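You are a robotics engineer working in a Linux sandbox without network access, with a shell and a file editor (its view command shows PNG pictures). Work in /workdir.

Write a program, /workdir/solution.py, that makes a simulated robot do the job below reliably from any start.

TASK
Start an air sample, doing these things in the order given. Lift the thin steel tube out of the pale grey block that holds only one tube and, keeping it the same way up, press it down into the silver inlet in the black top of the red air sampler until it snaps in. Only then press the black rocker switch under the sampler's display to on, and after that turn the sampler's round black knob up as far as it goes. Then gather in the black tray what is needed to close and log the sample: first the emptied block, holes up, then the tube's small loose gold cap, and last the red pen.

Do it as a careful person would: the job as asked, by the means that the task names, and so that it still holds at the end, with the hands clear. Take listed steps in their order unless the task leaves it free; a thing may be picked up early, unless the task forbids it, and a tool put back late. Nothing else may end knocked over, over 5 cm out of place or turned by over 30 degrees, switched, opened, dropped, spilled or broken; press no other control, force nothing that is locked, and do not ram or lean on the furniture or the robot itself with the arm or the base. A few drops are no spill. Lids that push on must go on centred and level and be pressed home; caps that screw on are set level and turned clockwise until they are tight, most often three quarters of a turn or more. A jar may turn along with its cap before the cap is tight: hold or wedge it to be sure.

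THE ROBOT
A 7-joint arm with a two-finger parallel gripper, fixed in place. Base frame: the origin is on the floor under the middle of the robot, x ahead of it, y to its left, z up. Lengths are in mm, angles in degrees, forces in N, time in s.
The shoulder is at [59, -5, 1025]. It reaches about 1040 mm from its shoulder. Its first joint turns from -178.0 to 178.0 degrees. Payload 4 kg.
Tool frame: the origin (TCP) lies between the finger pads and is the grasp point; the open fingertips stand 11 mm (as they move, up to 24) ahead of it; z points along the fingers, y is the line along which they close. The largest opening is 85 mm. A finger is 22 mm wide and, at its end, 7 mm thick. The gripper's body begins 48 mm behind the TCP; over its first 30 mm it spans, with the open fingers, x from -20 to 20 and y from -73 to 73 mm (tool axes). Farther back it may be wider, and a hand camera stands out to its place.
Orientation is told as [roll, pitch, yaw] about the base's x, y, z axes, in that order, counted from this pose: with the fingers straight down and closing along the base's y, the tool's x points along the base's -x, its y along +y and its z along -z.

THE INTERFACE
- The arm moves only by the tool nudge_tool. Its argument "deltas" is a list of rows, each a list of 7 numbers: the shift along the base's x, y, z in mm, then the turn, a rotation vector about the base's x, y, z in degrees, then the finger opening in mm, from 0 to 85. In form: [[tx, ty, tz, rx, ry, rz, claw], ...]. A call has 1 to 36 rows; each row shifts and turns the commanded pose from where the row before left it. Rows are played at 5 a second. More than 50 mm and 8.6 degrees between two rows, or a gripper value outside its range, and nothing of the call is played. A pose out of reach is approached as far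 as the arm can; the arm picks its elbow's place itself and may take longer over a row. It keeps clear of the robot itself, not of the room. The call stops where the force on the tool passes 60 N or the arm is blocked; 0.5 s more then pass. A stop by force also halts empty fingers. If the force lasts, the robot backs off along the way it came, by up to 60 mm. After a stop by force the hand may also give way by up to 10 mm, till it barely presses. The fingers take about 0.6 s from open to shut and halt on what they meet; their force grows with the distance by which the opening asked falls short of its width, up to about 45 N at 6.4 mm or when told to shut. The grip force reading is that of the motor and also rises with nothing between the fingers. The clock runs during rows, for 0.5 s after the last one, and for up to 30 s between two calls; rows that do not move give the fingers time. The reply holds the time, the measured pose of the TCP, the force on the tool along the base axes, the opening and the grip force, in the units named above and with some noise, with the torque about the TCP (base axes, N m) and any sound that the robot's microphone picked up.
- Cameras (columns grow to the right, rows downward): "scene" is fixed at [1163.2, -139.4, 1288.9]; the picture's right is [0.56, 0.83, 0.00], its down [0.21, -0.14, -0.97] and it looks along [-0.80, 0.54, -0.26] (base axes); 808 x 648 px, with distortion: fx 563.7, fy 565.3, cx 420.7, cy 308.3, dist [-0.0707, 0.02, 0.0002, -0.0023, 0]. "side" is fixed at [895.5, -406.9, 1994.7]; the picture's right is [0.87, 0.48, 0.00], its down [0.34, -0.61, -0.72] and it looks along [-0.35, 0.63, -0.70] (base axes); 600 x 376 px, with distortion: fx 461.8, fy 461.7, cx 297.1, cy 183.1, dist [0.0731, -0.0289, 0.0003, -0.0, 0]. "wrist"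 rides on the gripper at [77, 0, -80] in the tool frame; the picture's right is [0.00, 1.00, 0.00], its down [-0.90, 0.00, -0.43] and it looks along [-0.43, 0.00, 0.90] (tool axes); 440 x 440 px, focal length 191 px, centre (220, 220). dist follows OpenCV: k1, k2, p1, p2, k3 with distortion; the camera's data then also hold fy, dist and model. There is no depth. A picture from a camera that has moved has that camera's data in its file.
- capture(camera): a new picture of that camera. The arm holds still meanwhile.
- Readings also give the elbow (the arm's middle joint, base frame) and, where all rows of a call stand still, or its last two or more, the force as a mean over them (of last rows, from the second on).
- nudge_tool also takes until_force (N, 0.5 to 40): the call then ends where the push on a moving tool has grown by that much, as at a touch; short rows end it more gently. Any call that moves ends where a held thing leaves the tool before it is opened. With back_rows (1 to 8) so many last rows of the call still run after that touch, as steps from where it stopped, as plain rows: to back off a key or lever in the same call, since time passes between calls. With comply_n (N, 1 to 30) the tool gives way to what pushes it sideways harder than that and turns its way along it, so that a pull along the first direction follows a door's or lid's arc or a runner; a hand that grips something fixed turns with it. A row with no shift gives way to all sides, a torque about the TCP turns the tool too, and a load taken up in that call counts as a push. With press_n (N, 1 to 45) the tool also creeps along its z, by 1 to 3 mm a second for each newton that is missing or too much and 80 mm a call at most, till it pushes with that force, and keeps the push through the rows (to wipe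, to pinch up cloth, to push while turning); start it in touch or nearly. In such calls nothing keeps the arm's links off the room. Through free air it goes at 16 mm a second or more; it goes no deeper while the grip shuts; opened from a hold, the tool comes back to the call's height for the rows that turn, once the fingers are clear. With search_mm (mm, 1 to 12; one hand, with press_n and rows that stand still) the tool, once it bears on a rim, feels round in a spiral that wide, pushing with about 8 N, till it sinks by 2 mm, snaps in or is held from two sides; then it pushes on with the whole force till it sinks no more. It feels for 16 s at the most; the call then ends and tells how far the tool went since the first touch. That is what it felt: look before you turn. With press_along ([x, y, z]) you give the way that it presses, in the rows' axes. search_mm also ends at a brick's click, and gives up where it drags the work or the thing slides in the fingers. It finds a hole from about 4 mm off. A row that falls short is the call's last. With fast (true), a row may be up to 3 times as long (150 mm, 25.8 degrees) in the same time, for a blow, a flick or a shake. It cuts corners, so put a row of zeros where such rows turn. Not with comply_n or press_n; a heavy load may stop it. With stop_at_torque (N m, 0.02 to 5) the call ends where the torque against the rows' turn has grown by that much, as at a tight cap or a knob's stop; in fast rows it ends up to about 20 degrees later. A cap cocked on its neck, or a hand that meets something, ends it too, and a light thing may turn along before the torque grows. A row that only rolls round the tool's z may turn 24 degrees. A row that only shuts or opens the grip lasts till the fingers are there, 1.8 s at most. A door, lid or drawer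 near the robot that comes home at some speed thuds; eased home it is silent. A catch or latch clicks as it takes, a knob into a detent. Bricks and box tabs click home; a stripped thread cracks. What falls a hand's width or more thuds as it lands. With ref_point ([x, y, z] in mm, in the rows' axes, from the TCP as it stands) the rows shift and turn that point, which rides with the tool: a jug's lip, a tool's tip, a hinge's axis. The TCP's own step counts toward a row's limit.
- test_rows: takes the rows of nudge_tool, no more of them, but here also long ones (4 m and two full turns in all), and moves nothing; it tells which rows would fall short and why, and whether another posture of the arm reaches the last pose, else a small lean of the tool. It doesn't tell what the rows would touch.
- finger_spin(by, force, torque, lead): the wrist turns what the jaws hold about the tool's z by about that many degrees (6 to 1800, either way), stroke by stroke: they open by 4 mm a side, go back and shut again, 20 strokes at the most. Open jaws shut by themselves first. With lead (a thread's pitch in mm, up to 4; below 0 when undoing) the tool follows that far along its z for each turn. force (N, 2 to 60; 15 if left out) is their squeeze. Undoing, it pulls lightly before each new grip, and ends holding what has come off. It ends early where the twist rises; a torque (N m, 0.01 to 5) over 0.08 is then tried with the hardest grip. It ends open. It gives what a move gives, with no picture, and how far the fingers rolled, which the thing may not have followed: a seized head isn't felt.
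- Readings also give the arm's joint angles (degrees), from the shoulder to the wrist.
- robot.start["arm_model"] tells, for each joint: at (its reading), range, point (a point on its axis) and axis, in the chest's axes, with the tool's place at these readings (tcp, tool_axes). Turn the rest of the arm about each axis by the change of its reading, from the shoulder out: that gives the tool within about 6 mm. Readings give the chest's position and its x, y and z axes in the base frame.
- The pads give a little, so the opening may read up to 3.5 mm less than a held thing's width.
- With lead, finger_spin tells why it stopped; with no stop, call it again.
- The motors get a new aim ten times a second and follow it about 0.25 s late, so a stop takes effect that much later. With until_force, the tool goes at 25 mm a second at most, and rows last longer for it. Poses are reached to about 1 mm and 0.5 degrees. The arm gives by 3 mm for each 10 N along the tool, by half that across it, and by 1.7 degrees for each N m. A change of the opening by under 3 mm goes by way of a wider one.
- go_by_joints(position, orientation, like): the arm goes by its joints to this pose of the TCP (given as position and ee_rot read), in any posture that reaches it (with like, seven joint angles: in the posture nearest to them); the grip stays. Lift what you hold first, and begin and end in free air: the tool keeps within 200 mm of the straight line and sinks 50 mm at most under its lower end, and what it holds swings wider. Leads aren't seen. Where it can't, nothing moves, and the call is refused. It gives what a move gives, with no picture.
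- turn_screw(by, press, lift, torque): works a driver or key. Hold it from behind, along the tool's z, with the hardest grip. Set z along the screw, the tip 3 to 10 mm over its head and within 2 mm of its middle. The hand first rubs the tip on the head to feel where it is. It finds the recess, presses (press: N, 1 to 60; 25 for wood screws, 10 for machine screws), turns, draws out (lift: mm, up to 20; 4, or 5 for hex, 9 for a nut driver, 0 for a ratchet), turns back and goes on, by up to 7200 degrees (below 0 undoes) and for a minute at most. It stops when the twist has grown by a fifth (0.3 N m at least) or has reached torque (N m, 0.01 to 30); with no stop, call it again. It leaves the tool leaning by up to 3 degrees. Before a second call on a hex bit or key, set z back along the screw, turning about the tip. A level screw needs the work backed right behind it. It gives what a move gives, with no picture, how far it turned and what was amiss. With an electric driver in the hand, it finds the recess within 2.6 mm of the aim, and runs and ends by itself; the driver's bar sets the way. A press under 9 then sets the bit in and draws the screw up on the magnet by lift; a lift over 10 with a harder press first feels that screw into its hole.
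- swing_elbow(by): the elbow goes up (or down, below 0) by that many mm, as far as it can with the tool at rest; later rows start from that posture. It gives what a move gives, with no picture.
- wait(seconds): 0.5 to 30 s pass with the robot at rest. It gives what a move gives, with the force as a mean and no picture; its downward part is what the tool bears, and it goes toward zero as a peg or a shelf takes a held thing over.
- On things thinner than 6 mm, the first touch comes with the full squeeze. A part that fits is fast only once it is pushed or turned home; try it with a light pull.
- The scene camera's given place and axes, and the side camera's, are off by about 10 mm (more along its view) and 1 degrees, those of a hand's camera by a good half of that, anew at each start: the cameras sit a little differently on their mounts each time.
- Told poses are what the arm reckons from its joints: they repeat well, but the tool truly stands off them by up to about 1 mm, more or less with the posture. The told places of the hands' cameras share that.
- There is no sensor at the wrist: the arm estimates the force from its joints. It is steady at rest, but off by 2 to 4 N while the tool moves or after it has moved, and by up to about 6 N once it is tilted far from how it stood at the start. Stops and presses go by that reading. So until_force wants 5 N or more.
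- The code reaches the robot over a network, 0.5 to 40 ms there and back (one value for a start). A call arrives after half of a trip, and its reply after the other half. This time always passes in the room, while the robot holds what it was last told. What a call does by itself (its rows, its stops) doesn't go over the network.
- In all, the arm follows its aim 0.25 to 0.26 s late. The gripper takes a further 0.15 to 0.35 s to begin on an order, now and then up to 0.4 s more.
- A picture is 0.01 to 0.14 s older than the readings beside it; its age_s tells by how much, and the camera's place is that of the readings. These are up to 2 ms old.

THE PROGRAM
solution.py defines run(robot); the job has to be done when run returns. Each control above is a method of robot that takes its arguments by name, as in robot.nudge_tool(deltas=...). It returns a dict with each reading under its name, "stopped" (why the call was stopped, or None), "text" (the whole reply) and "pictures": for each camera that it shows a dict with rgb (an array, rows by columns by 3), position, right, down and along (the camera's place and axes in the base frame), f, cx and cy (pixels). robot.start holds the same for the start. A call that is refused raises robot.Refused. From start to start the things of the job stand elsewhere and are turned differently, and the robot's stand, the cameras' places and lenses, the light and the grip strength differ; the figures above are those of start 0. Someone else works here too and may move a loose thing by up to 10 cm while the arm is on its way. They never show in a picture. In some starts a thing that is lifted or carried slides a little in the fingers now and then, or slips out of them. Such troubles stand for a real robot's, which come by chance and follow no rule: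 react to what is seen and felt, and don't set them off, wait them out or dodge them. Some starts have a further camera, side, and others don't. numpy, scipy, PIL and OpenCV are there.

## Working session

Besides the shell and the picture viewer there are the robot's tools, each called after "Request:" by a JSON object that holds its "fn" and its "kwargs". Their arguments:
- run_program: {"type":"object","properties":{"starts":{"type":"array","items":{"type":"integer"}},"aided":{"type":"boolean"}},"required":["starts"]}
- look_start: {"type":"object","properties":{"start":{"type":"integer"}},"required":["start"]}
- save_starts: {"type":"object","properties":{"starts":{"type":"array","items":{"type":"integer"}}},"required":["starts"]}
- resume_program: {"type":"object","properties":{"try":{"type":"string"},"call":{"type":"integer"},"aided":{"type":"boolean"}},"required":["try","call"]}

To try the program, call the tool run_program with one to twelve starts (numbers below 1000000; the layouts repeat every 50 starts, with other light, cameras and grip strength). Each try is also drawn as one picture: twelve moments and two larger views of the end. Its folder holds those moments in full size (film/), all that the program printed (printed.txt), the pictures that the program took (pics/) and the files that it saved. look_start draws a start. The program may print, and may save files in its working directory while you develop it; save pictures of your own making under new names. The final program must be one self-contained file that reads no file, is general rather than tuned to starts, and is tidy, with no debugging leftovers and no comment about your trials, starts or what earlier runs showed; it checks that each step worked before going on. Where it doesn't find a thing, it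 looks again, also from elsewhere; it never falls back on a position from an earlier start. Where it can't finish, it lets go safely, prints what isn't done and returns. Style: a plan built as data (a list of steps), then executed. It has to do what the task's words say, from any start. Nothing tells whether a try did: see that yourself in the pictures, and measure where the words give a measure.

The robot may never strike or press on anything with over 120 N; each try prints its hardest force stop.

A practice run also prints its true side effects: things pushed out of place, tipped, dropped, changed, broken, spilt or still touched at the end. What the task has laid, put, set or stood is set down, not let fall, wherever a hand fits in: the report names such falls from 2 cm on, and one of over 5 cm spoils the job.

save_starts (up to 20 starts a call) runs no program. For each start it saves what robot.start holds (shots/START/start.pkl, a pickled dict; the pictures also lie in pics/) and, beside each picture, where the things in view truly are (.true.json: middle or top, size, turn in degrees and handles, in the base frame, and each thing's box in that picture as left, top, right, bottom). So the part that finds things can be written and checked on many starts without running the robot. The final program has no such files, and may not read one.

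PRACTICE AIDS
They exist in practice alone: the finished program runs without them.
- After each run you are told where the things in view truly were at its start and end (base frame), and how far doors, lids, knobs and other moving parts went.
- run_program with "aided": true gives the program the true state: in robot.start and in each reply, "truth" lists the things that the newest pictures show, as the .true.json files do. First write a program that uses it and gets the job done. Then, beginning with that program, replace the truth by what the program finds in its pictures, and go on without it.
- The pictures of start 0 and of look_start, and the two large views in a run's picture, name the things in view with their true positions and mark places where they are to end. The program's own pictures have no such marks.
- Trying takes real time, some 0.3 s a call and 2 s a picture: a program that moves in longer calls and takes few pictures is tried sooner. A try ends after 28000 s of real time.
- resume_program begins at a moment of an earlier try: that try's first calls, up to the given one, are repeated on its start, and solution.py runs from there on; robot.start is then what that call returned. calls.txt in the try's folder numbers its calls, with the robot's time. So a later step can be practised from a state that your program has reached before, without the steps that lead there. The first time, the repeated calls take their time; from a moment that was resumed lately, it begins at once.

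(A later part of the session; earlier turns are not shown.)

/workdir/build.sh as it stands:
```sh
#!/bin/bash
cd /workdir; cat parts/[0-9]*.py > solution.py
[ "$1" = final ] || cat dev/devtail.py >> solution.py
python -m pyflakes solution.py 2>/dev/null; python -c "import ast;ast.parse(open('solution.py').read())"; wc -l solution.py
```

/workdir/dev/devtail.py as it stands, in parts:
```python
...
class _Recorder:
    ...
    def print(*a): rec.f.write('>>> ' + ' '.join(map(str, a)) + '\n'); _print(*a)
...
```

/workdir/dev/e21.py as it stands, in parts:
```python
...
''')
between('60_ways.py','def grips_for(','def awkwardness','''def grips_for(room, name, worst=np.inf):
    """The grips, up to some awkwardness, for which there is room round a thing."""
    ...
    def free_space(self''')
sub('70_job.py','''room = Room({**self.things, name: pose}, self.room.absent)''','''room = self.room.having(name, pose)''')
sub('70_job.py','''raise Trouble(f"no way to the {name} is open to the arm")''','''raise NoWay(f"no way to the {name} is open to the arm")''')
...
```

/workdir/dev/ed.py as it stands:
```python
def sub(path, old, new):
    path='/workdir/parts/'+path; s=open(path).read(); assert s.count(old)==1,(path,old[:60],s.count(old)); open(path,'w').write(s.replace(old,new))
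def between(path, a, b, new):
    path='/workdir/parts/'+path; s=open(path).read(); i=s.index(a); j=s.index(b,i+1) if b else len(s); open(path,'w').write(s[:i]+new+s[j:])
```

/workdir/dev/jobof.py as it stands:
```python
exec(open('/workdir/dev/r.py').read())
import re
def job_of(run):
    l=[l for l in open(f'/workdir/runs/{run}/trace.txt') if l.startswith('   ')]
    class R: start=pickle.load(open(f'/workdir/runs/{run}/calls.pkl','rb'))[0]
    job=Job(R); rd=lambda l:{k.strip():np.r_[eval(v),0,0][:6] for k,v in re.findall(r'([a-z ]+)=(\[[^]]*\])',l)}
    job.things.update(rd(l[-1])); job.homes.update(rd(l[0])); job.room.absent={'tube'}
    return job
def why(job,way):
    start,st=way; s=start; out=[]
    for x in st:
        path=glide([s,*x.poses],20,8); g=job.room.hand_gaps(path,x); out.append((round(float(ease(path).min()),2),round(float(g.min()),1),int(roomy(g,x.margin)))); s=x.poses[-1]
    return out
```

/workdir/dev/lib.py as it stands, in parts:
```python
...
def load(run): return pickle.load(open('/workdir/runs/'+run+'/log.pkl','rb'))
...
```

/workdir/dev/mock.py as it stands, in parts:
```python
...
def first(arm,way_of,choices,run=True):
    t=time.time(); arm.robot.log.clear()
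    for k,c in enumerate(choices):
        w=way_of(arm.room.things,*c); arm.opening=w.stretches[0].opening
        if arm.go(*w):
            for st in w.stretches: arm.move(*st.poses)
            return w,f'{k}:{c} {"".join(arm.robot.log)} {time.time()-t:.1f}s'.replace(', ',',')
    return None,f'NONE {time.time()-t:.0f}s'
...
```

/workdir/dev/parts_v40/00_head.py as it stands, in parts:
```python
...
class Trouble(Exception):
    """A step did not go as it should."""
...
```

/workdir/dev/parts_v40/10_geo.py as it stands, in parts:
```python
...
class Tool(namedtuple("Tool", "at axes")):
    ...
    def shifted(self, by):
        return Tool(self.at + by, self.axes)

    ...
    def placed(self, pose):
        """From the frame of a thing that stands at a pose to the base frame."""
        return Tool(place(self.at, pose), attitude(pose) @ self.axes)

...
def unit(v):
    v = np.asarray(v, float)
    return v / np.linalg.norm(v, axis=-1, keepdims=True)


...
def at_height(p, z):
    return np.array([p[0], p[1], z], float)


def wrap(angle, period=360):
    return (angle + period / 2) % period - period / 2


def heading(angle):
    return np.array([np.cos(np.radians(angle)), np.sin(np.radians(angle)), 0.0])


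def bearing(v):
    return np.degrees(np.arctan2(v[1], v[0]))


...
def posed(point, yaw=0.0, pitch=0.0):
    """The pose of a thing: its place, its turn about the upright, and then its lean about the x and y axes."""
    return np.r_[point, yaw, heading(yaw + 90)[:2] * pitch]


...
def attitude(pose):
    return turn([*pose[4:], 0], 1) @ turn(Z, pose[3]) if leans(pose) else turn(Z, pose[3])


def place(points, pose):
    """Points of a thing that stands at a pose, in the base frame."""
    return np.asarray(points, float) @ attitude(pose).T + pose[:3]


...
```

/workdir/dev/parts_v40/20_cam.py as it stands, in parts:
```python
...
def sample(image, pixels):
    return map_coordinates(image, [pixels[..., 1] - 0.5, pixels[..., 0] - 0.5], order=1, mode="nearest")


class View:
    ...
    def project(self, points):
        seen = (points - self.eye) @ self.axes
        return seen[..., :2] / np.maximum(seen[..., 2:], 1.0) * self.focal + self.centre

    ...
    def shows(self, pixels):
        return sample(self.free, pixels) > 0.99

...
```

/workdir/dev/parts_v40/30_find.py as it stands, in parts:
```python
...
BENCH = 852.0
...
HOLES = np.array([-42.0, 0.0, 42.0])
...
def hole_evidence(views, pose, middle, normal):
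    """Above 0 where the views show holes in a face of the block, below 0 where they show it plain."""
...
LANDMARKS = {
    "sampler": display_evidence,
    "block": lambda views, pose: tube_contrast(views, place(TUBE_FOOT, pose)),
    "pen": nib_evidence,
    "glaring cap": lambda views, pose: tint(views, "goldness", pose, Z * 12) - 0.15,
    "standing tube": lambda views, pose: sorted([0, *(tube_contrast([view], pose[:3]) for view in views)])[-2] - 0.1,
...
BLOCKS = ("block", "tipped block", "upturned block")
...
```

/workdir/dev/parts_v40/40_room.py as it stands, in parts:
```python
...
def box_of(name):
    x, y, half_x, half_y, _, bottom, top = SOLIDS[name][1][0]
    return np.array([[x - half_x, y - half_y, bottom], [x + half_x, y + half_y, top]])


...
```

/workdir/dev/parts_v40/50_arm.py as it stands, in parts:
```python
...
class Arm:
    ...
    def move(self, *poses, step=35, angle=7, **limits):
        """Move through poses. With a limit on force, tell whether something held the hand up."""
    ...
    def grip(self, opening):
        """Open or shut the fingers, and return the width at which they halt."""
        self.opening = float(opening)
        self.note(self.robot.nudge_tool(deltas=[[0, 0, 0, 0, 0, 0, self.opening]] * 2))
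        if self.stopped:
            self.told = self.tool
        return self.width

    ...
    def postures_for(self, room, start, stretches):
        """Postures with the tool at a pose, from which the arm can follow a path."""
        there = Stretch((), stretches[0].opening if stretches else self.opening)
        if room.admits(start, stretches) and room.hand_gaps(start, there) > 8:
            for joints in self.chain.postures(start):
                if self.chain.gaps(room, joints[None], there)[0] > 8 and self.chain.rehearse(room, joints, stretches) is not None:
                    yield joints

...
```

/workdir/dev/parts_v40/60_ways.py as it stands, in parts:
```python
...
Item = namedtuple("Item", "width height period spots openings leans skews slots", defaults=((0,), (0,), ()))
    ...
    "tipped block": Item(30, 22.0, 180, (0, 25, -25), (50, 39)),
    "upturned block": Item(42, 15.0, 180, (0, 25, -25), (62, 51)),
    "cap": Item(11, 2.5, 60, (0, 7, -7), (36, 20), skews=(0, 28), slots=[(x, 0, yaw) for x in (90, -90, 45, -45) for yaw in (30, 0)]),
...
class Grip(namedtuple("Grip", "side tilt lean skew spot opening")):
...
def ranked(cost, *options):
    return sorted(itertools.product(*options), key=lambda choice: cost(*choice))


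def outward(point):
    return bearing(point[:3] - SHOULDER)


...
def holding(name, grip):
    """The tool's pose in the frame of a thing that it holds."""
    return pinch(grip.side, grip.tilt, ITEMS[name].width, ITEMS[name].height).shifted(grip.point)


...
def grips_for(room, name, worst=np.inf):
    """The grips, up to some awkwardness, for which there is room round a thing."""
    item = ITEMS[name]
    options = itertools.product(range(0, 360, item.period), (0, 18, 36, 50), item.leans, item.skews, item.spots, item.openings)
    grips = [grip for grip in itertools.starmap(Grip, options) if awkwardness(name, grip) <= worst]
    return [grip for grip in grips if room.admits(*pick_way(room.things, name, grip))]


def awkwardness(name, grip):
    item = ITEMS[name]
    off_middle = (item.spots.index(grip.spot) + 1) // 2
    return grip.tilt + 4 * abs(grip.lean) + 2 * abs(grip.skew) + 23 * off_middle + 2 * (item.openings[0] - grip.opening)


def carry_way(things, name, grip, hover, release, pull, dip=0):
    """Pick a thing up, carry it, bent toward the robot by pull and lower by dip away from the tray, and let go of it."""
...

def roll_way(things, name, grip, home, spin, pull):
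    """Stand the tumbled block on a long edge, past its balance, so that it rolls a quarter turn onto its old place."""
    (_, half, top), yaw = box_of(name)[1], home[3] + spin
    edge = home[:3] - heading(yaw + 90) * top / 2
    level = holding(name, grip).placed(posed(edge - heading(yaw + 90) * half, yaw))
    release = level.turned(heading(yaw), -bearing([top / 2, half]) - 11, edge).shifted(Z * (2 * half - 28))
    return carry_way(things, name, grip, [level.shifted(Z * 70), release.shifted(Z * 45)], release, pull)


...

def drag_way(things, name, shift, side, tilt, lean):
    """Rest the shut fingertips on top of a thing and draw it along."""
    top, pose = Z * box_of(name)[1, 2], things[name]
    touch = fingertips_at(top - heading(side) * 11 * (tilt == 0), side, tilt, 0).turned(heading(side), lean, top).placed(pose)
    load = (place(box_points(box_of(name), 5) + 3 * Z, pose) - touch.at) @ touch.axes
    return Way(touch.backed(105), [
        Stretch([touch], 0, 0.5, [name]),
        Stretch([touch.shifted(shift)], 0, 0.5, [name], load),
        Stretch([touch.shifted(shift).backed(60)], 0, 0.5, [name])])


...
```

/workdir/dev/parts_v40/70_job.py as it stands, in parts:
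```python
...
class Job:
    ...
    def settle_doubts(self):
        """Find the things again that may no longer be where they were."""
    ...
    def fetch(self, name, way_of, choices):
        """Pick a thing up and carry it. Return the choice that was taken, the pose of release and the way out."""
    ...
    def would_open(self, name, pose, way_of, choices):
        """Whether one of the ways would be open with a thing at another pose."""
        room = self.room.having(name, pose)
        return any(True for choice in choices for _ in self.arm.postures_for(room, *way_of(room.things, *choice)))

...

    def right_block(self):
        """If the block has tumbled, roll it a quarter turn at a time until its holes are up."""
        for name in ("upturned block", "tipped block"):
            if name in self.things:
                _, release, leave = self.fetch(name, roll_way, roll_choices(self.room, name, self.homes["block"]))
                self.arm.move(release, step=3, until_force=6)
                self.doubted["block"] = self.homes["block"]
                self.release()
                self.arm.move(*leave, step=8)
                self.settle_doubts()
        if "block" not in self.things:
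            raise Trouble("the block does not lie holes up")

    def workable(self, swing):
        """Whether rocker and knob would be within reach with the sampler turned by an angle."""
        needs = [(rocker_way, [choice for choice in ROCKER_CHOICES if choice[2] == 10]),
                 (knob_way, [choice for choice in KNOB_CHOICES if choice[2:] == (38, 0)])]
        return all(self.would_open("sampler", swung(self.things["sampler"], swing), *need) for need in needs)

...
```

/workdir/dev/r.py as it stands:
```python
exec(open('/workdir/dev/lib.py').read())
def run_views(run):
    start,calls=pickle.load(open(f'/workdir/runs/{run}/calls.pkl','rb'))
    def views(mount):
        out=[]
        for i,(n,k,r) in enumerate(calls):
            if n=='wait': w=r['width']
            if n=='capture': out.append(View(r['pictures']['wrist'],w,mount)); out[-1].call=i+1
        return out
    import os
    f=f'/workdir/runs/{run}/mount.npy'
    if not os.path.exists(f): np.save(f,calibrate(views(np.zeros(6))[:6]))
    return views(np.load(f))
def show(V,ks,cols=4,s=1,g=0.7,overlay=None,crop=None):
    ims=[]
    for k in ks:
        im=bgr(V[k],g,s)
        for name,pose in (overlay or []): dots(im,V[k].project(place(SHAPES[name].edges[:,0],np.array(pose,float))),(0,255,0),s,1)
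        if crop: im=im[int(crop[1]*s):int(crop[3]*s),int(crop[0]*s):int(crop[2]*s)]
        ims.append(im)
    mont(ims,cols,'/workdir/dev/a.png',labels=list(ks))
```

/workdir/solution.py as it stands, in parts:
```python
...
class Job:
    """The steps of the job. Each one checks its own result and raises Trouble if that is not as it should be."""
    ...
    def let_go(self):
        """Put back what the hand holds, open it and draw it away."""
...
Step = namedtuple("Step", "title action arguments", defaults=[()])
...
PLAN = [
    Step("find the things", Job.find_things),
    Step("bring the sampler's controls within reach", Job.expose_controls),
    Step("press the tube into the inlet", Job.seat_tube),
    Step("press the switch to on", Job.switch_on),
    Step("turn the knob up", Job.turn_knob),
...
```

```bash
cd /workdir && cat > /tmp/e.py <<'E'
exec(open('/workdir/dev/ed.py').read())
between('30_find.py','def hole_evidence(','# For things whose outline','''def hole_evidence(views, pose, middle, normal):
    """Above 0 where the views show holes, dark or bright, in a face of the block, below 0 where they show it plain."""
    spots = [middle + X * (hole + x) + np.cross(normal, X) * y for hole in HOLES for x in (-4, 0, 4) for y in (-4, 0, 4)]
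    points = place(np.array(spots)[:, None] + np.outer([0, 13, -13], X), pose)
    evidence = 0.0
    for view in views:
        pixels, squareness = view.project(points), unit(view.eye - place(middle, pose)) @ attitude(pose) @ normal
        if squareness > 0.22 and view.shows(pixels).all():
            unevenness = np.abs(np.log(sample(view.grey, pixels) + 6) @ [2, -1, -1]).mean()
            evidence += squareness * min(unevenness - 0.12, 0.2)
    return evidence


''')
E
python /tmp/e.py && ./build.sh && cat > /tmp/b.py <<'E'
exec(open('/workdir/dev/r.py').read())
C={}
for run,k,pose in pickle.load(open('dev/tipset.pkl','rb')):
    V=C.setdefault(run,None) or run_views(run); C[run]=V
    print(run,k,round(LANDMARKS['tipped block'](V[k:k+2],pose),3))
E
python /tmp/b.py; dev/tr.sh 041_start17 "DROPPED" 230 | grep ">>>\|^--\|stopped" | cut -c1-170
```

```text
1703 solution.py
041_start12 13 -0.05
041_start12 14 0.027
041_start12 17 -0.034
041_start33 14 0.105
041_start5 14 0.033
041_start5 15 0.035
041_start9 15 0.054
037_start5 14 0.023
037_start5 31 0.039
037_start5 32 0.04
037_start20 21 -0.084
>>> put the block in the tray: DROPPED ON PURPOSE rim34
-- roll_way ('upturned block',Grip(side=180,tilt=18,lean=0,skew=0,spot=25,opening=62),array([163.55417307,668.75144271,852.        ,356.02546797,
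103 nudge 8 t=197.1 p=[443.8,231.0,954.3] F=[-0.6,-0.2,1.3] w=0.0  stopped in row 8: the held thing left the tool; the commanded pose is now the measured one
>>> put the block in the tray: stopped in row 8: the held thing left the tool; the commanded pose is now the measured one
-- roll_way ('tipped block',Grip(side=180,tilt=18,lean=0,skew=0,spot=0,opening=50),array([163.55417307,668.75144271,852.        ,356.02546797,
>>> put the block in the tray: the tipped block is not where it was
-- roll_way ('upturned block',Grip(side=180,tilt=18,lean=0,skew=0,spot=25,opening=62),array([163.55417307,668.75144271,852.        ,356.02546797,
138 nudge 31 t=258.5 p=[306.0,423.7,963.4] F=[-2.3,1.5,1.1] w=0.0  stopped in row 10: the held thing left the tool; the commanded pose is now the measured one
>>> put the block in the tray: stopped in row 10: the held thing left the tool; the commanded pose is now the measured one
-- roll_way ('upturned block',Grip(side=180,tilt=18,lean=0,skew=0,spot=25,opening=62),array([163.55417307,668.75144271,852.        ,356.02546797,
161 nudge 30 t=315.7 p=[178.2,610.4,961.4] F=[-0.1,0.5,-1.3] w=0.0  stopped in row 17: the held thing left the tool; the commanded pose is now the measured one
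>>> put the block in the tray: stopped in row 17: the held thing left the tool; the commanded pose is now the measured one
-- roll_way ('upturned block',Grip(side=180,tilt=18,lean=0,skew=0,spot=25,opening=62),array([163.55417307,668.75144271,852.        ,356.02546797,
>>> put the block in the tray: the block does not lie holes up
-- drag_way ('upturned block',array([-27.88616112,-21.1509342 ,  0.        ]),270,18,0)
225 nudge 18 t=441.8 p=[158.2,710.6,908.1] F=[-0.7,0.4,0.5] w=0.0  stopped in row 15: the force on the tool changed by as much as was asked; the commanded pose now lies o
>>> put the block in the tray: the upturned block had to be drawn clear
-- roll_way ('tipped block',Grip(side=180,tilt=18,lean=0,skew=0,spot=0,opening=50),array([163.55417307,668.75144271,852.        ,356.02546797,
>>> put the block in the tray: the tipped block is not where it was
-- roll_way ('tipped block',Grip(side=180,tilt=18,lean=0,skew=0,spot=0,opening=50),array([163.55417307,668.75144271,852.        ,356.02546797,
>>> put the block in the tray: the tipped block is not where it was
-- roll_way ('upturned block',Grip(side=0,tilt=18,lean=0,skew=0,spot=25,opening=62),array([163.55417307,668.75144271,852.        ,356.02546797,
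>>> put the block in the tray: the block does not lie holes up
-- drag_way ('upturned block',array([ 7.10559553,34.27113234, 0.        ]),0,18,0)
327 nudge 18 t=661.8 p=[200.2,686.7,908.4] F=[-0.2,0.5,-0.7] w=0.0  stopped in row 15: the force on the tool changed by as much as was asked; the commanded pose now lies 
>>> put the block in the tray: the upturned block had to be drawn clear
-- roll_way ('upturned block',Grip(side=180,tilt=18,lean=0,skew=0,spot=25,opening=62),array([163.55417307,668.75144271,852.        ,356.02546797,
349 nudge 8 t=697.6 p=[215.8,681.5,963.4] F=[-0.9,-0.3,-3.1] w=0.0  stopped in row 8: the held thing left the tool; the commanded pose is now the measured one
>>> put the block in the tray: stopped in row 8: the held thing left the tool; the commanded pose is now the measured one
>>> Not done: put the block in the tray
```

```bash
cd /workdir && cat > /tmp/e.py <<'E'
exec(open('/workdir/dev/ed.py').read())
between('60_ways.py','def roll_way(','def drag_way(','''def roll_way(things, name, grip, home, yaw, pull):
    """Stand the tipped block on a long edge, past its balance, so that it rolls holes up onto its old place."""
    _, half, top = box_of(name)[1]
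    edge = home[:3] - heading(yaw + 90) * top / 2
    level = holding(name, grip).placed(posed(edge - heading(yaw + 90) * half, yaw))
    release = level.turned(heading(yaw), -bearing([top / 2, half]) - 11, edge).shifted(Z * 2)
    return carry_way(things, name, grip, [level.shifted(Z * 70), release.shifted(Z * 45)], release, pull)


def flip_way(things, name, grip, home, yaw, pull):
    """Turn the upturned block over its end, past its balance, so that it comes down holes up on its old place."""
    (half, _, top), ahead = box_of(name)[1], heading(yaw + grip.side)
    edge = home[:3] - ahead * half
    level = holding(name, grip).placed(posed(edge - ahead * half - Z * top, yaw))
    release = level.turned(np.cross(Z, ahead), 90 + bearing([half, top / 2]) + 11, edge).shifted(Z * 2)
    return carry_way(things, name, grip, [release.shifted(Z * 70)], release, pull)


def righting_choices(room, name, home):
    def cost(_, grip, __, yaw, pull):
        tilting, turned = (0, yaw - 90) if name == "tipped block" else (3 * (50 - grip.tilt), yaw + grip.side + 180)
        return awkwardness(name, grip) + tilting + abs(wrap(yaw - home[3], 180)) + abs(wrap(turned - outward(home))) / 2 + pull / 4

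    return ranked(cost, [name], grips_for(room, name), [home], home[3] + np.arange(0, 360, 20), (0, 100, 200))


''')
sub('60_ways.py','"upturned block": Item(42, 15.0, 180, (0, 25, -25), (62, 51)),','"upturned block": Item(42, 8.0, 180, (30, -30), (62, 51)),')
between('70_job.py','    def right_block(self):','    def workable(','''    def right_block(self):
        """If the block has tumbled, turn it holes up again."""
        for name, way_of in (("upturned block", flip_way), ("tipped block", roll_way)):
            if name in self.things:
                _, release, leave = self.fetch(name, way_of, righting_choices(self.room, name, self.homes["block"]))
                self.arm.move(release, step=3, until_force=6)
                self.doubted["block"] = self.homes["block"]
                self.release()
                self.arm.move(*leave, step=8)
                self.settle_doubts()
        if "block" not in self.things:
            raise Trouble("the block does not lie holes up")

''')
E
python /tmp/e.py && ./build.sh && cat > /tmp/a.py <<'E'
exec(open('/workdir/dev/jobof.py').read())
import time,collections
for run in ['040_start176','040_start177','040_start180','040_start183','039_start162','039_start167','038_start150','038_start152']:
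  for where in ('home','tray','mid'):
    job=job_of(run); home=job.homes['block']; job.things.update({k:job.homes[k] for k in ('cap','pen')})
    b=job.things.pop('block'); name='upturned block'
    job.things[name]={'home':home,'tray':b,'mid':posed(at_height(job.things['tray'][:3]+heading(outward(job.things['tray'])+100)*215,BENCH),40)}[where]
    t=time.time(); ch=righting_choices(job.room,name,home); got=None
    for i,x in enumerate(ch):
        if any(True for _ in job.arm.postures_for(job.room,*flip_way(job.things,*x))): got=(i,x[1],round(x[3]-home[3]),x[4]); break
    print(run,where,len(ch),got,round(time.time()-t,1))
E
timeout 560 python /tmp/a.py
```

```text
1713 solution.py
040_start176 home 1080 (3, Grip(side=0, tilt=50, lean=0, skew=0, spot=-30, opening=62), 180, 0) 0.3
040_start176 tray 1080 None 9.7
040_start176 mid 1080 None 8.4
040_start177 home 1188 (4, Grip(side=0, tilt=50, lean=0, skew=0, spot=-30, opening=62), 180, 0) 0.2
040_start177 tray 1512 (10, Grip(side=0, tilt=50, lean=0, skew=0, spot=-30, opening=51), 180, 0) 0.5
040_start177 mid 1080 None 8.8
040_start180 home 648 (3, Grip(side=0, tilt=50, lean=0, skew=0, spot=-30, opening=62), 180, 0) 0.2
040_start180 tray 864 None 7.7
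040_start180 mid 810 (54, Grip(side=0, tilt=36, lean=0, skew=0, spot=-30, opening=51), 180, 100) 0.7
040_start183 home 648 (3, Grip(side=0, tilt=50, lean=0, skew=0, spot=-30, opening=62), 180, 0) 0.2
040_start183 tray 1296 (7, Grip(side=180, tilt=50, lean=0, skew=0, spot=30, opening=62), 0, 100) 1.3
040_start183 mid 918 None 7.1
039_start162 home 1080 (0, Grip(side=180, tilt=50, lean=0, skew=0, spot=30, opening=62), 180, 0) 0.2
039_start162 tray 864 None 6.0
039_start162 mid 1080 (75, Grip(side=0, tilt=36, lean=0, skew=0, spot=-30, opening=62), 340, 100) 0.8
039_start167 home 216 None 1.6
039_start167 tray 864 None 7.0
039_start167 mid 918 (267, Grip(side=0, tilt=36, lean=0, skew=0, spot=-30, opening=51), 240, 100) 2.4
038_start150 home 864 (0, Grip(side=180, tilt=50, lean=0, skew=0, spot=30, opening=62), 180, 0) 0.2
038_start150 tray 1080 (1, Grip(side=180, tilt=36, lean=0, skew=0, spot=30, opening=51), 180, 0) 0.3
038_start150 mid 972 (12, Grip(side=0, tilt=36, lean=0, skew=0, spot=-30, opening=62), 0, 0) 0.3
038_start152 home 648 (0, Grip(side=180, tilt=50, lean=0, skew=0, spot=30, opening=62), 180, 0) 0.2
038_start152 tray 864 None 6.5
038_start152 mid 972 None 8.7
```

```bash
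cd /workdir && cat > /tmp/e.py <<'E'
exec(open('/workdir/dev/ed.py').read())
between('60_ways.py','def roll_way(','def drag_way(','''def roll_way(things, name, grip, home, yaw, pull):
    """Stand the tipped block on a long edge, past its balance, so that it rolls holes up onto its old place."""
    _, half, top = box_of(name)[1]
    edge = home[:3] - heading(yaw + 90) * top / 2
    level = holding(name, grip).placed(posed(edge - heading(yaw + 90) * half, yaw))
    release = level.turned(heading(yaw), -bearing([top / 2, half]) - 11, edge).shifted(Z * 2)
    return carry_way(things, name, grip, [level.shifted(Z * 70), release.shifted(Z * 45)], release, pull)


def roll_choices(room, name, home):
    def cost(_, grip, __, yaw, pull):
        return awkwardness(name, grip) + abs(wrap(yaw - home[3], 180)) + abs(wrap(yaw - 90 - outward(home))) / 2 + pull / 4

    return ranked(cost, [name], grips_for(room, name), [home], home[3] + np.arange(0, 360, 20), (0, 100, 200))


def flip_way(things, name, grip, home, yaw, swing, pull):
    """Turn the upturned block over its end, past its balance, so that it comes down holes up on its old place."""
    (half, _, top), held = box_of(name)[1], holding(name, grip)
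    edge = home[:3] + heading(yaw) * half
    level = held.placed(posed(edge + heading(yaw) * half - Z * top, yaw + 180 - grip.side))
    release = level.turned(heading(yaw - 90), 90 + bearing([half, top / 2]) + 11, edge).shifted(Z * 2)
    arrival = held.placed(posed(home[:3] + Z * 90, yaw + swing - grip.side))
    return carry_way(things, name, grip, [arrival, release.shifted(Z * 70)], release, pull)


def flip_choices(room, name, home):
    grips = [grip for grip in grips_for(room, name) if grip.tilt > 30 and grip.point @ heading(grip.side) < 0]
    return ranked(lambda _, grip, __, yaw, swing, pull: abs(wrap(yaw - home[3], 180)) + abs(wrap(yaw - outward(home))) + pull / 4 - grip.tilt,
                  [name], grips, [home], home[3] + np.arange(0, 360, 30), (20, -20), (0, 100, 200))


''')
between('70_job.py','    def right_block(self):','                self.arm.move(release, step=3','''    def right_block(self):
        """If the block has tumbled, turn it holes up again."""
        for name, way_of, choices_for in (("upturned block", flip_way, flip_choices), ("tipped block", roll_way, roll_choices)):
            if name in self.things:
                _, release, leave = self.fetch(name, way_of, choices_for(self.room, name, self.homes["block"]))
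''')
E
python /tmp/e.py && ./build.sh && sed -i 's/righting_choices/flip_choices/; s/,x\[4\])/,x[4:])/; s/got=(i,x\[1\],/got=(i,tuple(x[1]),/' /tmp/a.py && timeout 560 python /tmp/a.py
```

```text
1719 solution.py
040_start176 home 288 (0, (0, 50, 0, 0, -30, 62), 0, (20, 0)) 0.2
040_start176 tray 288 None 2.8
040_start176 mid 288 None 2.3
040_start177 home 288 (0, (0, 50, 0, 0, -30, 62), 0, (20, 0)) 0.2
040_start177 tray 360 (0, (0, 50, 0, 0, -30, 51), 0, (20, 0)) 0.3
040_start177 mid 144 None 2.3
040_start180 home 288 (0, (0, 50, 0, 0, -30, 62), 0, (20, 0)) 0.1
040_start180 tray 0 None 0.1
040_start180 mid 72 (2, (0, 36, 0, 0, -30, 51), 0, (20, 100)) 0.2
040_start183 home 288 (0, (0, 50, 0, 0, -30, 62), 0, (20, 0)) 0.1
040_start183 tray 288 (1, (0, 50, 0, 0, -30, 62), 0, (-20, 0)) 0.7
040_start183 mid 72 None 0.9
039_start162 home 288 (0, (180, 50, 0, 0, 30, 62), 180, (20, 0)) 0.2
039_start162 tray 0 None 0.1
039_start162 mid 144 (21, (0, 36, 0, 0, -30, 62), 210, (-20, 100)) 0.6
039_start167 home 0 None 0.0
039_start167 tray 0 None 0.1
039_start167 mid 72 (14, (0, 36, 0, 0, -30, 51), 60, (20, 100)) 0.4
038_start150 home 288 (0, (180, 50, 0, 0, 30, 62), 180, (20, 0)) 0.1
038_start150 tray 144 (1, (0, 36, 0, 0, -30, 51), 180, (-20, 0)) 0.5
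038_start150 mid 144 (1, (0, 36, 0, 0, -30, 62), 180, (-20, 0)) 0.3
038_start152 home 288 (0, (180, 50, 0, 0, 30, 62), 180, (20, 0)) 0.1
038_start152 tray 0 None 0.1
038_start152 mid 144 None 2.6
```

```bash
cd /workdir && cat > /tmp/e.py <<'E'
exec(open('/workdir/dev/ed.py').read())
between('60_ways.py','def roll_choices(','def drag_way(','''def home_way(things, name, grip, home, yaw, pull):
    """Take a thing back to its old place."""
    release = holding(name, grip).placed(posed(home[:3], yaw))
    return carry_way(things, name, grip, [release.shifted(Z * 70)], release, pull)


def home_choices(room, name, home, yaws):
    """The choices that take a thing to its old place, turned to one of some yaws, the earlier ones first."""
    return ranked(lambda _, grip, __, yaw, pull: awkwardness(name, grip) + 8 * yaws.index(yaw) + pull / 4,
                  [name], grips_for(room, name), [home], yaws, (0, 100, 200))


def flip_way(things, name, grip, swing):
    """Turn the upturned block over its end, past its balance, so that it comes down holes up where it lay."""
    (half, _, top), pose = box_of(name)[1], things[name]
    ahead = heading(pose[3] + grip.side + swing)
    edge = pose[:3] + ahead * half
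    level = holding(name, grip).placed(posed(edge + ahead * half - Z * top, pose[3] + swing + 180))
    release = level.turned(np.cross(ahead, Z), 90 + bearing([half, top / 2]) + 11, edge).shifted(Z * 3)
    raised = holding(name, grip).placed(pose).shifted(Z * 130)
    return carry_way(things, name, grip, [raised, release.shifted(Z * 70)], release, 0)


FLIP_CHOICES = [("upturned block", Grip(side, tilt, 0, 0, spot, opening), swing)
                for tilt in (50, 36) for opening in (62, 51) for side, spot in ((0, -30), (180, 30)) for swing in (8, -8)]


''')
between('70_job.py','    def right_block(self):','    def workable(','''    def set_block_down(self, name, way_of, choices):
        _, release, leave = self.fetch(name, way_of, choices)
        self.arm.move(release, step=3, until_force=6)
        self.doubted["block"] = posed(release.at)
        self.release()
        self.arm.move(*leave, step=8)
        self.settle_doubts()

    def right_block(self):
        """If the block has tumbled, turn it holes up again; at its old place there is room for that."""
        _, tipped, upturned = BLOCKS

        def flippable(pose):
            return self.would_open(upturned, pose, flip_way, FLIP_CHOICES)

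        def yaws_at(home, across):
            return sorted(home[3] + np.arange(0, 360, 20), key=lambda yaw: abs(wrap(yaw - home[3], 180)) + abs(wrap(yaw - across - outward(home))) / 2)

        if upturned in self.things and not flippable(self.things[upturned]):
            home = self.homes["block"]
            yaws = [yaw for yaw in yaws_at(home, 0) if flippable(posed(home[:3], yaw))]
            self.set_block_down(upturned, home_way, home_choices(self.room, upturned, home, yaws))
        if upturned in self.things:
            self.set_block_down(upturned, flip_way, FLIP_CHOICES)
        if tipped in self.things:
            home = self.homes["block"]
            self.set_block_down(tipped, roll_way, home_choices(self.room, tipped, home, yaws_at(home, 90)))
        if "block" not in self.things:
            raise Trouble("the block does not lie holes up")

''')
sub('60_ways.py','"upturned block": Item(42, 8.0, 180, (30, -30), (62, 51)),','"upturned block": Item(42, 8.0, 180, (0, 25, -25), (62, 51)),')
E
python /tmp/e.py && ./build.sh && cat > /tmp/a.py <<'E'
exec(open('/workdir/dev/jobof.py').read())
import time,collections
for run in ['040_start176','040_start177','040_start180','040_start174','039_start162','039_start167','038_start150','038_start152']:
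  job=job_of(run); home=job.homes['block']; job.things.update({k:job.homes[k] for k in ('cap','pen')})
  b=job.things.pop('block'); name='upturned block'; out=[]; t=time.time()
  for where in ('tray','mid'):
    job.things[name]={'home':home,'tray':b,'mid':posed(at_height(job.things['tray'][:3]+heading(outward(job.things['tray'])+100)*215,BENCH),40)}[where]
    out.append(job.would_open(name,job.things[name],flip_way,FLIP_CHOICES))
    yaws=[y for y in home[3]+np.arange(0,360,20) if job.would_open(name,posed(home[:3],y),flip_way,FLIP_CHOICES)]
    out.append(job.would_open(name,job.things[name],home_way,home_choices(job.room,name,home,yaws)))
  print(run,out,len(yaws),round(time.time()-t,1))
E
timeout 560 python /tmp/a.py
```

```text
1740 solution.py
040_start176 [False, False, True, False] 8 17.9
040_start177 [False, False, False, False] 16 35.5
040_start180 [False, False, False, False] 10 11.3
040_start174 [False, False, True, False] 6 13.0
039_start162 [False, False, False, False] 14 24.0
039_start167 [False, False, False, False] 12 11.9
038_start150 [False, False, False, False] 16 18.8
038_start152 [False, False, False, False] 14 12.0
```

```bash
cd /workdir && cat > /tmp/e.py <<'E'
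exec(open('/workdir/dev/ed.py').read())
sub('60_ways.py','release = holding(name, grip).placed(posed(home[:3], yaw))','release = holding(name, grip).placed(posed(home[:3] + Z * 2, yaw))')
E
python /tmp/e.py && ./build.sh && timeout 560 python /tmp/a.py; cat > dev/x9.py <<'E'


# the block is turned upside down on purpose, then left somewhere
def _upturn(job):
    name = "upturned block"; home = job.homes["block"] = job.things["block"]
    real = Job.confirm; Job.confirm = lambda *a, **k: None
    job.things[name] = job.things.pop("block")
    yaws = [y for y in home[3] + np.arange(0, 360, 20) if job.would_open(name, posed(home[:3], y), flip_way, FLIP_CHOICES)]
    if not job.would_open(name, job.things[name], flip_way, FLIP_CHOICES):
        job.set_block_down(name, home_way, home_choices(job.room, name, home, yaws)); job.things[name] = job.things.pop("block")
    job.set_block_down(name, flip_way, FLIP_CHOICES)
    Job.confirm = real
    print("after the flip on purpose:", [k for k in BLOCKS if k in job.things])
    if name in job.things:
        tray = job.things["tray"]; k = int(tray[0]) % 2
        spot_ = posed(at_height(tray[:3] + heading(outward(tray) + 100) * 215, BENCH)) if k else posed(at_height(tray[:3], BENCH + 4))
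        try: job.set_block_down(name, home_way, home_choices(job.room, name, spot_, list(tray[3] + np.arange(20, 380, 40))))
        except Trouble as t: print("not moved", t); job.let_go()
        print("left", [(k, np.round(job.things[k]).tolist()) for k in BLOCKS if k in job.things])
PLAN[:] = [PLAN[0], PLAN[2], Step("upturn", _upturn), PLAN[6]]
E
cat dev/x9.py >> solution.py
```

```text
1740 solution.py
040_start176 [False, False, True, False] 8 11.7
040_start177 [False, True, False, True] 16 2.2
040_start180 [False, True, False, True] 10 2.2
040_start174 [False, True, True, True] 6 5.3
039_start162 [False, True, False, True] 14 2.2
039_start167 [False, True, False, True] 12 1.8
038_start150 [False, True, False, True] 16 2.1
038_start152 [False, True, False, True] 14 1.8
```

Request:
{"fn": "run_program", "kwargs": {"starts": [0,12,26,30], "aided": true}}

```text
start 0: the program ran to its end; ended at 586 s after 306 calls; force stops 0; side effects: sampler knob was not taken as far as it goes; picture: runs/042_start0/film.png
truly, at the start (base frame, mm): air sampler middle [541.0, 667.0, 1025.0], turned -21.0 degrees; sampler switch middle [461.0, 600.0, 1026.0], turned to -11.0 degrees (shut -11.0, open 11.0); flow knob middle [544.0, 565.0, 1026.0], turned to -0.0 degrees (shut 0.0, open 180.0); tube block middle [307.0, 624.0, 867.0], turned -103.0 degrees; black tray top [587.0, 211.0, 854.0], turned -56.0 degrees; tube cap middle [297.0, 481.0, 858.0], turned -45.0 degrees; pen middle [364.0, 320.0, 857.0], turned 51.0 degrees; black tray middle [587.0, 211.0, 877.0], turned -56.0 degrees
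truly, at the end (base frame, mm): air sampler middle [541.0, 667.0, 1025.0], turned -21.0 degrees; sampler switch middle [461.0, 600.0, 1026.0], turned to -11.0 degrees (shut -11.0, open 11.0); flow knob middle [544.0, 565.0, 1026.0], turned to 0.0 degrees (shut 0.0, open 180.0); tube block middle [561.0, 194.0, 871.0], turned -56.0 degrees; black tray top [587.0, 211.0, 854.0], turned -56.0 degrees; tube cap middle [297.0, 481.0, 858.0], turned -45.0 degrees; pen middle [364.0, 320.0, 857.0], turned 51.0 degrees; black tray middle [587.0, 211.0, 877.0], turned -56.0 degrees; petri dish middle [658.0, 389.0, 859.0], turned -45.0 degrees; lab balance tare button middle [913.0, 305.0, 913.0], slid to -0.0 (shut 0.0, open 2.0); ink pad middle [742.0, 558.0, 860.0], turned -45.0 degrees; beaker of silica gel middle [969.0, 134.0, 899.0], turned -45.0 degrees
truly, parts that move: sampler switch turns from -11 (shut) to 11 (open) degrees: -11 at the start, -11 to -11 on the way, -11 at the end; flow knob turns from 0 (shut) to 180 (open) degrees: -0 at the start, -0 to -0 on the way, 0 at the end; lab balance tare button slides from 0 (shut) to 2 (open) mm: -0 at the start, -0 to -0 on the way, -0 at the end; lab balance side door slides from 0 (shut) to 108 (open) mm: 0 at the start, 0 to 0 on the way, 0 at the end
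after the flip on purpose: ['upturned block']
left [('tipped block', [474.0, 396.0, 852.0, 144.0, 0.0, 0.0])]
put the block in the tray: the tipped block is not where it was
put the block in the tray: the tipped block is not where it was
put the block in the tray: the tipped block is not where it was
put the block in the tray: the tipped block is not where it was
put the block in the tray: the tipped block is not where it was
put the block in the tray: the tipped block is not where it was
put the block in the tray: the tipped block is not where it was
put the block in the tray: the block is not where it was
The job is done.

start 12: the program ran to its end; ended at 549 s after 288 calls; force stops 0; side effects: tube block tipped; sampler knob was not taken as far as it goes; picture: runs/042_start12/film.png
truly, at the start (base frame, mm): air sampler middle [478.0, 572.0, 1025.0], turned 19.0 degrees; sampler switch middle [460.0, 470.0, 1026.0], turned to -11.0 degrees (shut -11.0, open 11.0); flow knob middle [546.0, 496.0, 1026.0], turned to -0.0 degrees (shut 0.0, open 180.0); tube block middle [99.0, 607.0, 867.0], turned -104.0 degrees; black tray top [571.0, 141.0, 854.0], turned -58.0 degrees; tube cap middle [262.0, 445.0, 858.0], turned -45.0 degrees; pen middle [339.0, 334.0, 857.0], turned -172.0 degrees; black tray middle [571.0, 141.0, 877.0], turned -58.0 degrees
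truly, at the end (base frame, mm): air sampler middle [478.0, 572.0, 1025.0], turned 19.0 degrees; sampler switch middle [460.0, 470.0, 1026.0], turned to -11.0 degrees (shut -11.0, open 11.0); flow knob middle [546.0, 496.0, 1026.0], turned to 0.0 degrees (shut 0.0, open 180.0); tube block middle [477.0, 334.0, 867.0], turned -37.0 degrees; black tray top [571.0, 141.0, 854.0], turned -58.0 degrees; tube cap middle [262.0, 445.0, 858.0], turned -45.0 degrees; pen middle [339.0, 334.0, 857.0], turned -172.0 degrees; petri dish middle [622.0, 354.0, 859.0], turned -45.0 degrees; black tray middle [571.0, 141.0, 877.0], turned -58.0 degrees; sorbent tube middle [483.0, 558.0, 1246.0], turned -137.0 degrees; ink pad middle [707.0, 523.0, 860.0], turned -45.0 degrees; lab balance tare button middle [878.0, 270.0, 913.0], slid to -0.0 (shut 0.0, open 2.0)
truly, parts that move: sampler switch turns from -11 (shut) to 11 (open) degrees: -11 at the start, -11 to -11 on the way, -11 at the end; flow knob turns from 0 (shut) to 180 (open) degrees: -0 at the start, -0 to -0 on the way, 0 at the end; lab balance tare button slides from 0 (shut) to 2 (open) mm: -0 at the start, -0 to -0 on the way, -0 at the end
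after the flip on purpose: ['upturned block']
left [('tipped block', [477.0, 337.0, 852.0, 143.0, 0.0, 0.0])]
put the block in the tray: the tipped block is not where it was
put the block in the tray: the tipped block is not where it was
put the block in the tray: the tipped block is not where it was
put the block in the tray: the tipped block is not where it was
put the block in the tray: the tipped block is not where it was
put the block in the tray: the tipped block is not where it was
put the block in the tray: the tipped block is not where it was
put the block in the tray: the tipped block is not where it was
put the block in the tray: the tipped block is not where it was
put the block in the tray: the tipped block is not where it was
put the block in the tray: the tipped block is not where it was
put the block in the tray: the tipped block is not where it was
Not done: put the block in the tray

start 26: the program ran to its end; ended at 769 s after 329 calls; force stops 0; side effects: tube block tipped; sampler knob was not taken as far as it goes; picture: runs/042_start26/film.png
truly, at the start (base frame, mm): air sampler middle [416.0, 557.0, 1025.0], turned -132.0 degrees; sampler switch middle [382.0, 655.0, 1026.0], turned to -11.0 degrees (shut -11.0, open 11.0); flow knob middle [319.0, 590.0, 1026.0], turned to -0.0 degrees (shut 0.0, open 180.0); tube block middle [221.0, 603.0, 867.0], turned 59.0 degrees; black tray top [653.0, 114.0, 854.0], turned -136.0 degrees; tube cap middle [262.0, 445.0, 858.0], turned -45.0 degrees; pen middle [280.0, 311.0, 857.0], turned -106.0 degrees; black tray middle [653.0, 114.0, 877.0], turned -136.0 degrees
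truly, at the end (base frame, mm): air sampler middle [416.0, 557.0, 1025.0], turned -132.0 degrees; sampler switch middle [382.0, 655.0, 1026.0], turned to -11.0 degrees (shut -11.0, open 11.0); flow knob middle [319.0, 590.0, 1026.0], turned to 0.0 degrees (shut 0.0, open 180.0); tube block middle [669.0, 149.0, 871.0], turned 62.0 degrees; black tray top [653.0, 114.0, 854.0], turned -137.0 degrees; tube cap middle [262.0, 445.0, 858.0], turned -45.0 degrees; pen middle [280.0, 311.0, 857.0], turned -106.0 degrees; black tray middle [653.0, 114.0, 877.0], turned -137.0 degrees; petri dish middle [622.0, 354.0, 859.0], turned -45.0 degrees; lab balance tare button middle [878.0, 270.0, 913.0], slid to -0.0 (shut 0.0, open 2.0); safety drawer middle [628.0, 140.0, 719.0], slid to 0.0 (shut 0.0, open 360.0); beaker of silica gel middle [933.0, 99.0, 899.0], turned -45.0 degrees; balance pan middle [920.0, 397.0, 945.0], turned -45.0 degrees; lab balance side door middle [991.0, 325.0, 1044.0], slid to 0.0 (shut 0.0, open 108.0); ink pad middle [707.0, 523.0, 860.0], turned -45.0 degrees; spare beaker middle [1011.0, 21.0, 899.0], turned -45.0 degrees
truly, parts that move: sampler switch turns from -11 (shut) to 11 (open) degrees: -11 at the start, -11 to -11 on the way, -11 at the end; flow knob turns from 0 (shut) to 180 (open) degrees: -0 at the start, -0 to -0 on the way, 0 at the end; record drawer slides from 0 (shut) to 360 (open) mm: 0 at the start, 0 to 0 on the way, 0 at the end; safety drawer slides from 0 (shut) to 360 (open) mm: 0 at the start, 0 to 0 on the way, 0 at the end; lab balance tare button slides from 0 (shut) to 2 (open) mm: -0 at the start, -0 to -0 on the way, -0 at the end; lab balance side door slides from 0 (shut) to 108 (open) mm: 0 at the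 start, 0 to 0 on the way, 0 at the end; cloth drawer slides from 0 (shut) to 360 (open) mm: 0 at the start, 0 to 0 on the way, 0 at the end
after the flip on purpose: ['upturned block']
left [('upturned block', [657.0, 114.0, 856.0, 243.0, 0.0, 0.0])]
put the block in the tray: the upturned block had to be drawn clear
put the block in the tray: the way is no longer open
put the block in the tray: the upturned block had to be drawn clear
put the block in the tray: the upturned block had to be drawn clear
put the block in the tray: the upturned block had to be drawn clear
put the block in the tray: the upturned block had to be drawn clear
put the block in the tray: the upturned block had to be drawn clear
put the block in the tray: the upturned block had to be drawn clear
put the block in the tray: the upturned block had to be drawn clear
put the block in the tray: the upturned block had to be drawn clear
put the block in the tray: the upturned block had to be drawn clear
put the block in the tray: the upturned block had to be drawn clear
Not done: put the block in the tray

start 30: the program ran to its end; ended at 388 s after 190 calls; force stops 0; side effects: sampler knob was not taken as far as it goes; picture: runs/042_start30/film.png
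truly, at the start (base frame, mm): air sampler middle [666.0, 166.0, 1025.0], turned 27.0 degrees; sampler switch middle [664.0, 62.0, 1026.0], turned to -11.0 degrees (shut -11.0, open 11.0); flow knob middle [745.0, 100.0, 1026.0], turned to -0.0 degrees (shut 0.0, open 180.0); tube block middle [529.0, 566.0, 867.0], turned 63.0 degrees; black tray top [456.0, -176.0, 854.0], turned 80.0 degrees; tube cap middle [500.0, 230.0, 858.0], turned -90.0 degrees; pen middle [447.0, 122.0, 857.0], turned 178.0 degrees; black tray middle [456.0, -176.0, 877.0], turned 80.0 degrees; petri dish middle [690.0, -90.0, 859.0], turned -90.0 degrees
truly, at the end (base frame, mm): air sampler middle [666.0, 166.0, 1025.0], turned 27.0 degrees; sampler switch middle [664.0, 62.0, 1026.0], turned to -11.0 degrees (shut -11.0, open 11.0); flow knob middle [745.0, 100.0, 1026.0], turned to 0.0 degrees (shut 0.0, open 180.0); tube block middle [425.0, -171.0, 871.0], turned -100.0 degrees; black tray top [456.0, -176.0, 854.0], turned 80.0 degrees; tube cap middle [500.0, 230.0, 858.0], turned -90.0 degrees; pen middle [447.0, 122.0, 857.0], turned 178.0 degrees; black tray middle [456.0, -176.0, 877.0], turned 80.0 degrees; petri dish middle [690.0, -90.0, 859.0], turned -90.0 degrees; lab balance tare button middle [811.0, -330.0, 913.0], slid to -0.0 (shut 0.0, open 2.0); beaker of silica gel middle [730.0, -490.0, 899.0], turned -90.0 degrees
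truly, parts that move: sampler switch turns from -11 (shut) to 11 (open) degrees: -11 at the start, -11 to -11 on the way, -11 at the end; flow knob turns from 0 (shut) to 180 (open) degrees: -0 at the start, -0 to -0 on the way, 0 at the end; lab balance tare button slides from 0 (shut) to 2 (open) mm: -0 at the start, -0 to -0 on the way, -0 at the end
after the flip on purpose: ['upturned block']
left [('upturned block', [456.0, -176.0, 856.0, 279.0, 0.0, 0.0])]
The job is done.
```

```bash
cd /workdir && ./build.sh && wc -l parts/* solution.py && ls dev && ls -d tries/* runs/* 2>/dev/null | tail -5; ls
```

```text
1740 solution.py
    25 parts/00_head.py
   140 parts/10_geo.py
   165 parts/20_cam.py
   229 parts/30_find.py
   140 parts/40_room.py
   195 parts/50_arm.py
   316 parts/60_ways.py
   492 parts/70_job.py
  1740 solution.py
  3442 total
a.png
b.png
ba.py
base.py
c.png
crop.py
devtail.py
e1.py
e10.py
e11.py
e12.py
e13.py
e14.py
e15.py
e16.py
e17.py
e18.py
e19.py
e2.py
e20.py
e21.py
e3.py
e4.py
e5.py
e6.py
e7.py
e8.py
e9.py
ed.py
f2.png
f3.png
jobof.py
kin.py
last.py
lay.py
lib.py
m0.npy
m1.npy
m7.pkl
mk.sh
mock.py
mont.py
multi.py
parts_v24
parts_v32
parts_v35
parts_v40
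r.py
reach.py
s0.pkl
showlog.py
summ.py
t.py
t10.py
t11.py
t12.py
t13.py
t14.py
t15.py
t16.py
t17.py
t18.py
t19.py
t2.py
t20.py
t21.py
t22.py
t23.pkl
t23.py
t24.py
t25.py
t26.py
t27.py
t28.py
t29.py
t3.py
t30.py
t31.py
t32.py
t33.py
t34.py
t35.py
t4.py
t5.py
t6.py
t7.py
t8.py
t9.py
t_tube.py
tipset.pkl
tr.sh
tubeset.pkl
tubeset.py
vis0.py
x1.py
x2.py
x3.py
x4.py
x5.py
x6.py
x7.py
x8.py
x9.py
runs/041_start9
runs/042_start0
runs/042_start12
runs/042_start26
runs/042_start30
build.sh
dev
parts
pics
runs
shots
solution.py
start0
```

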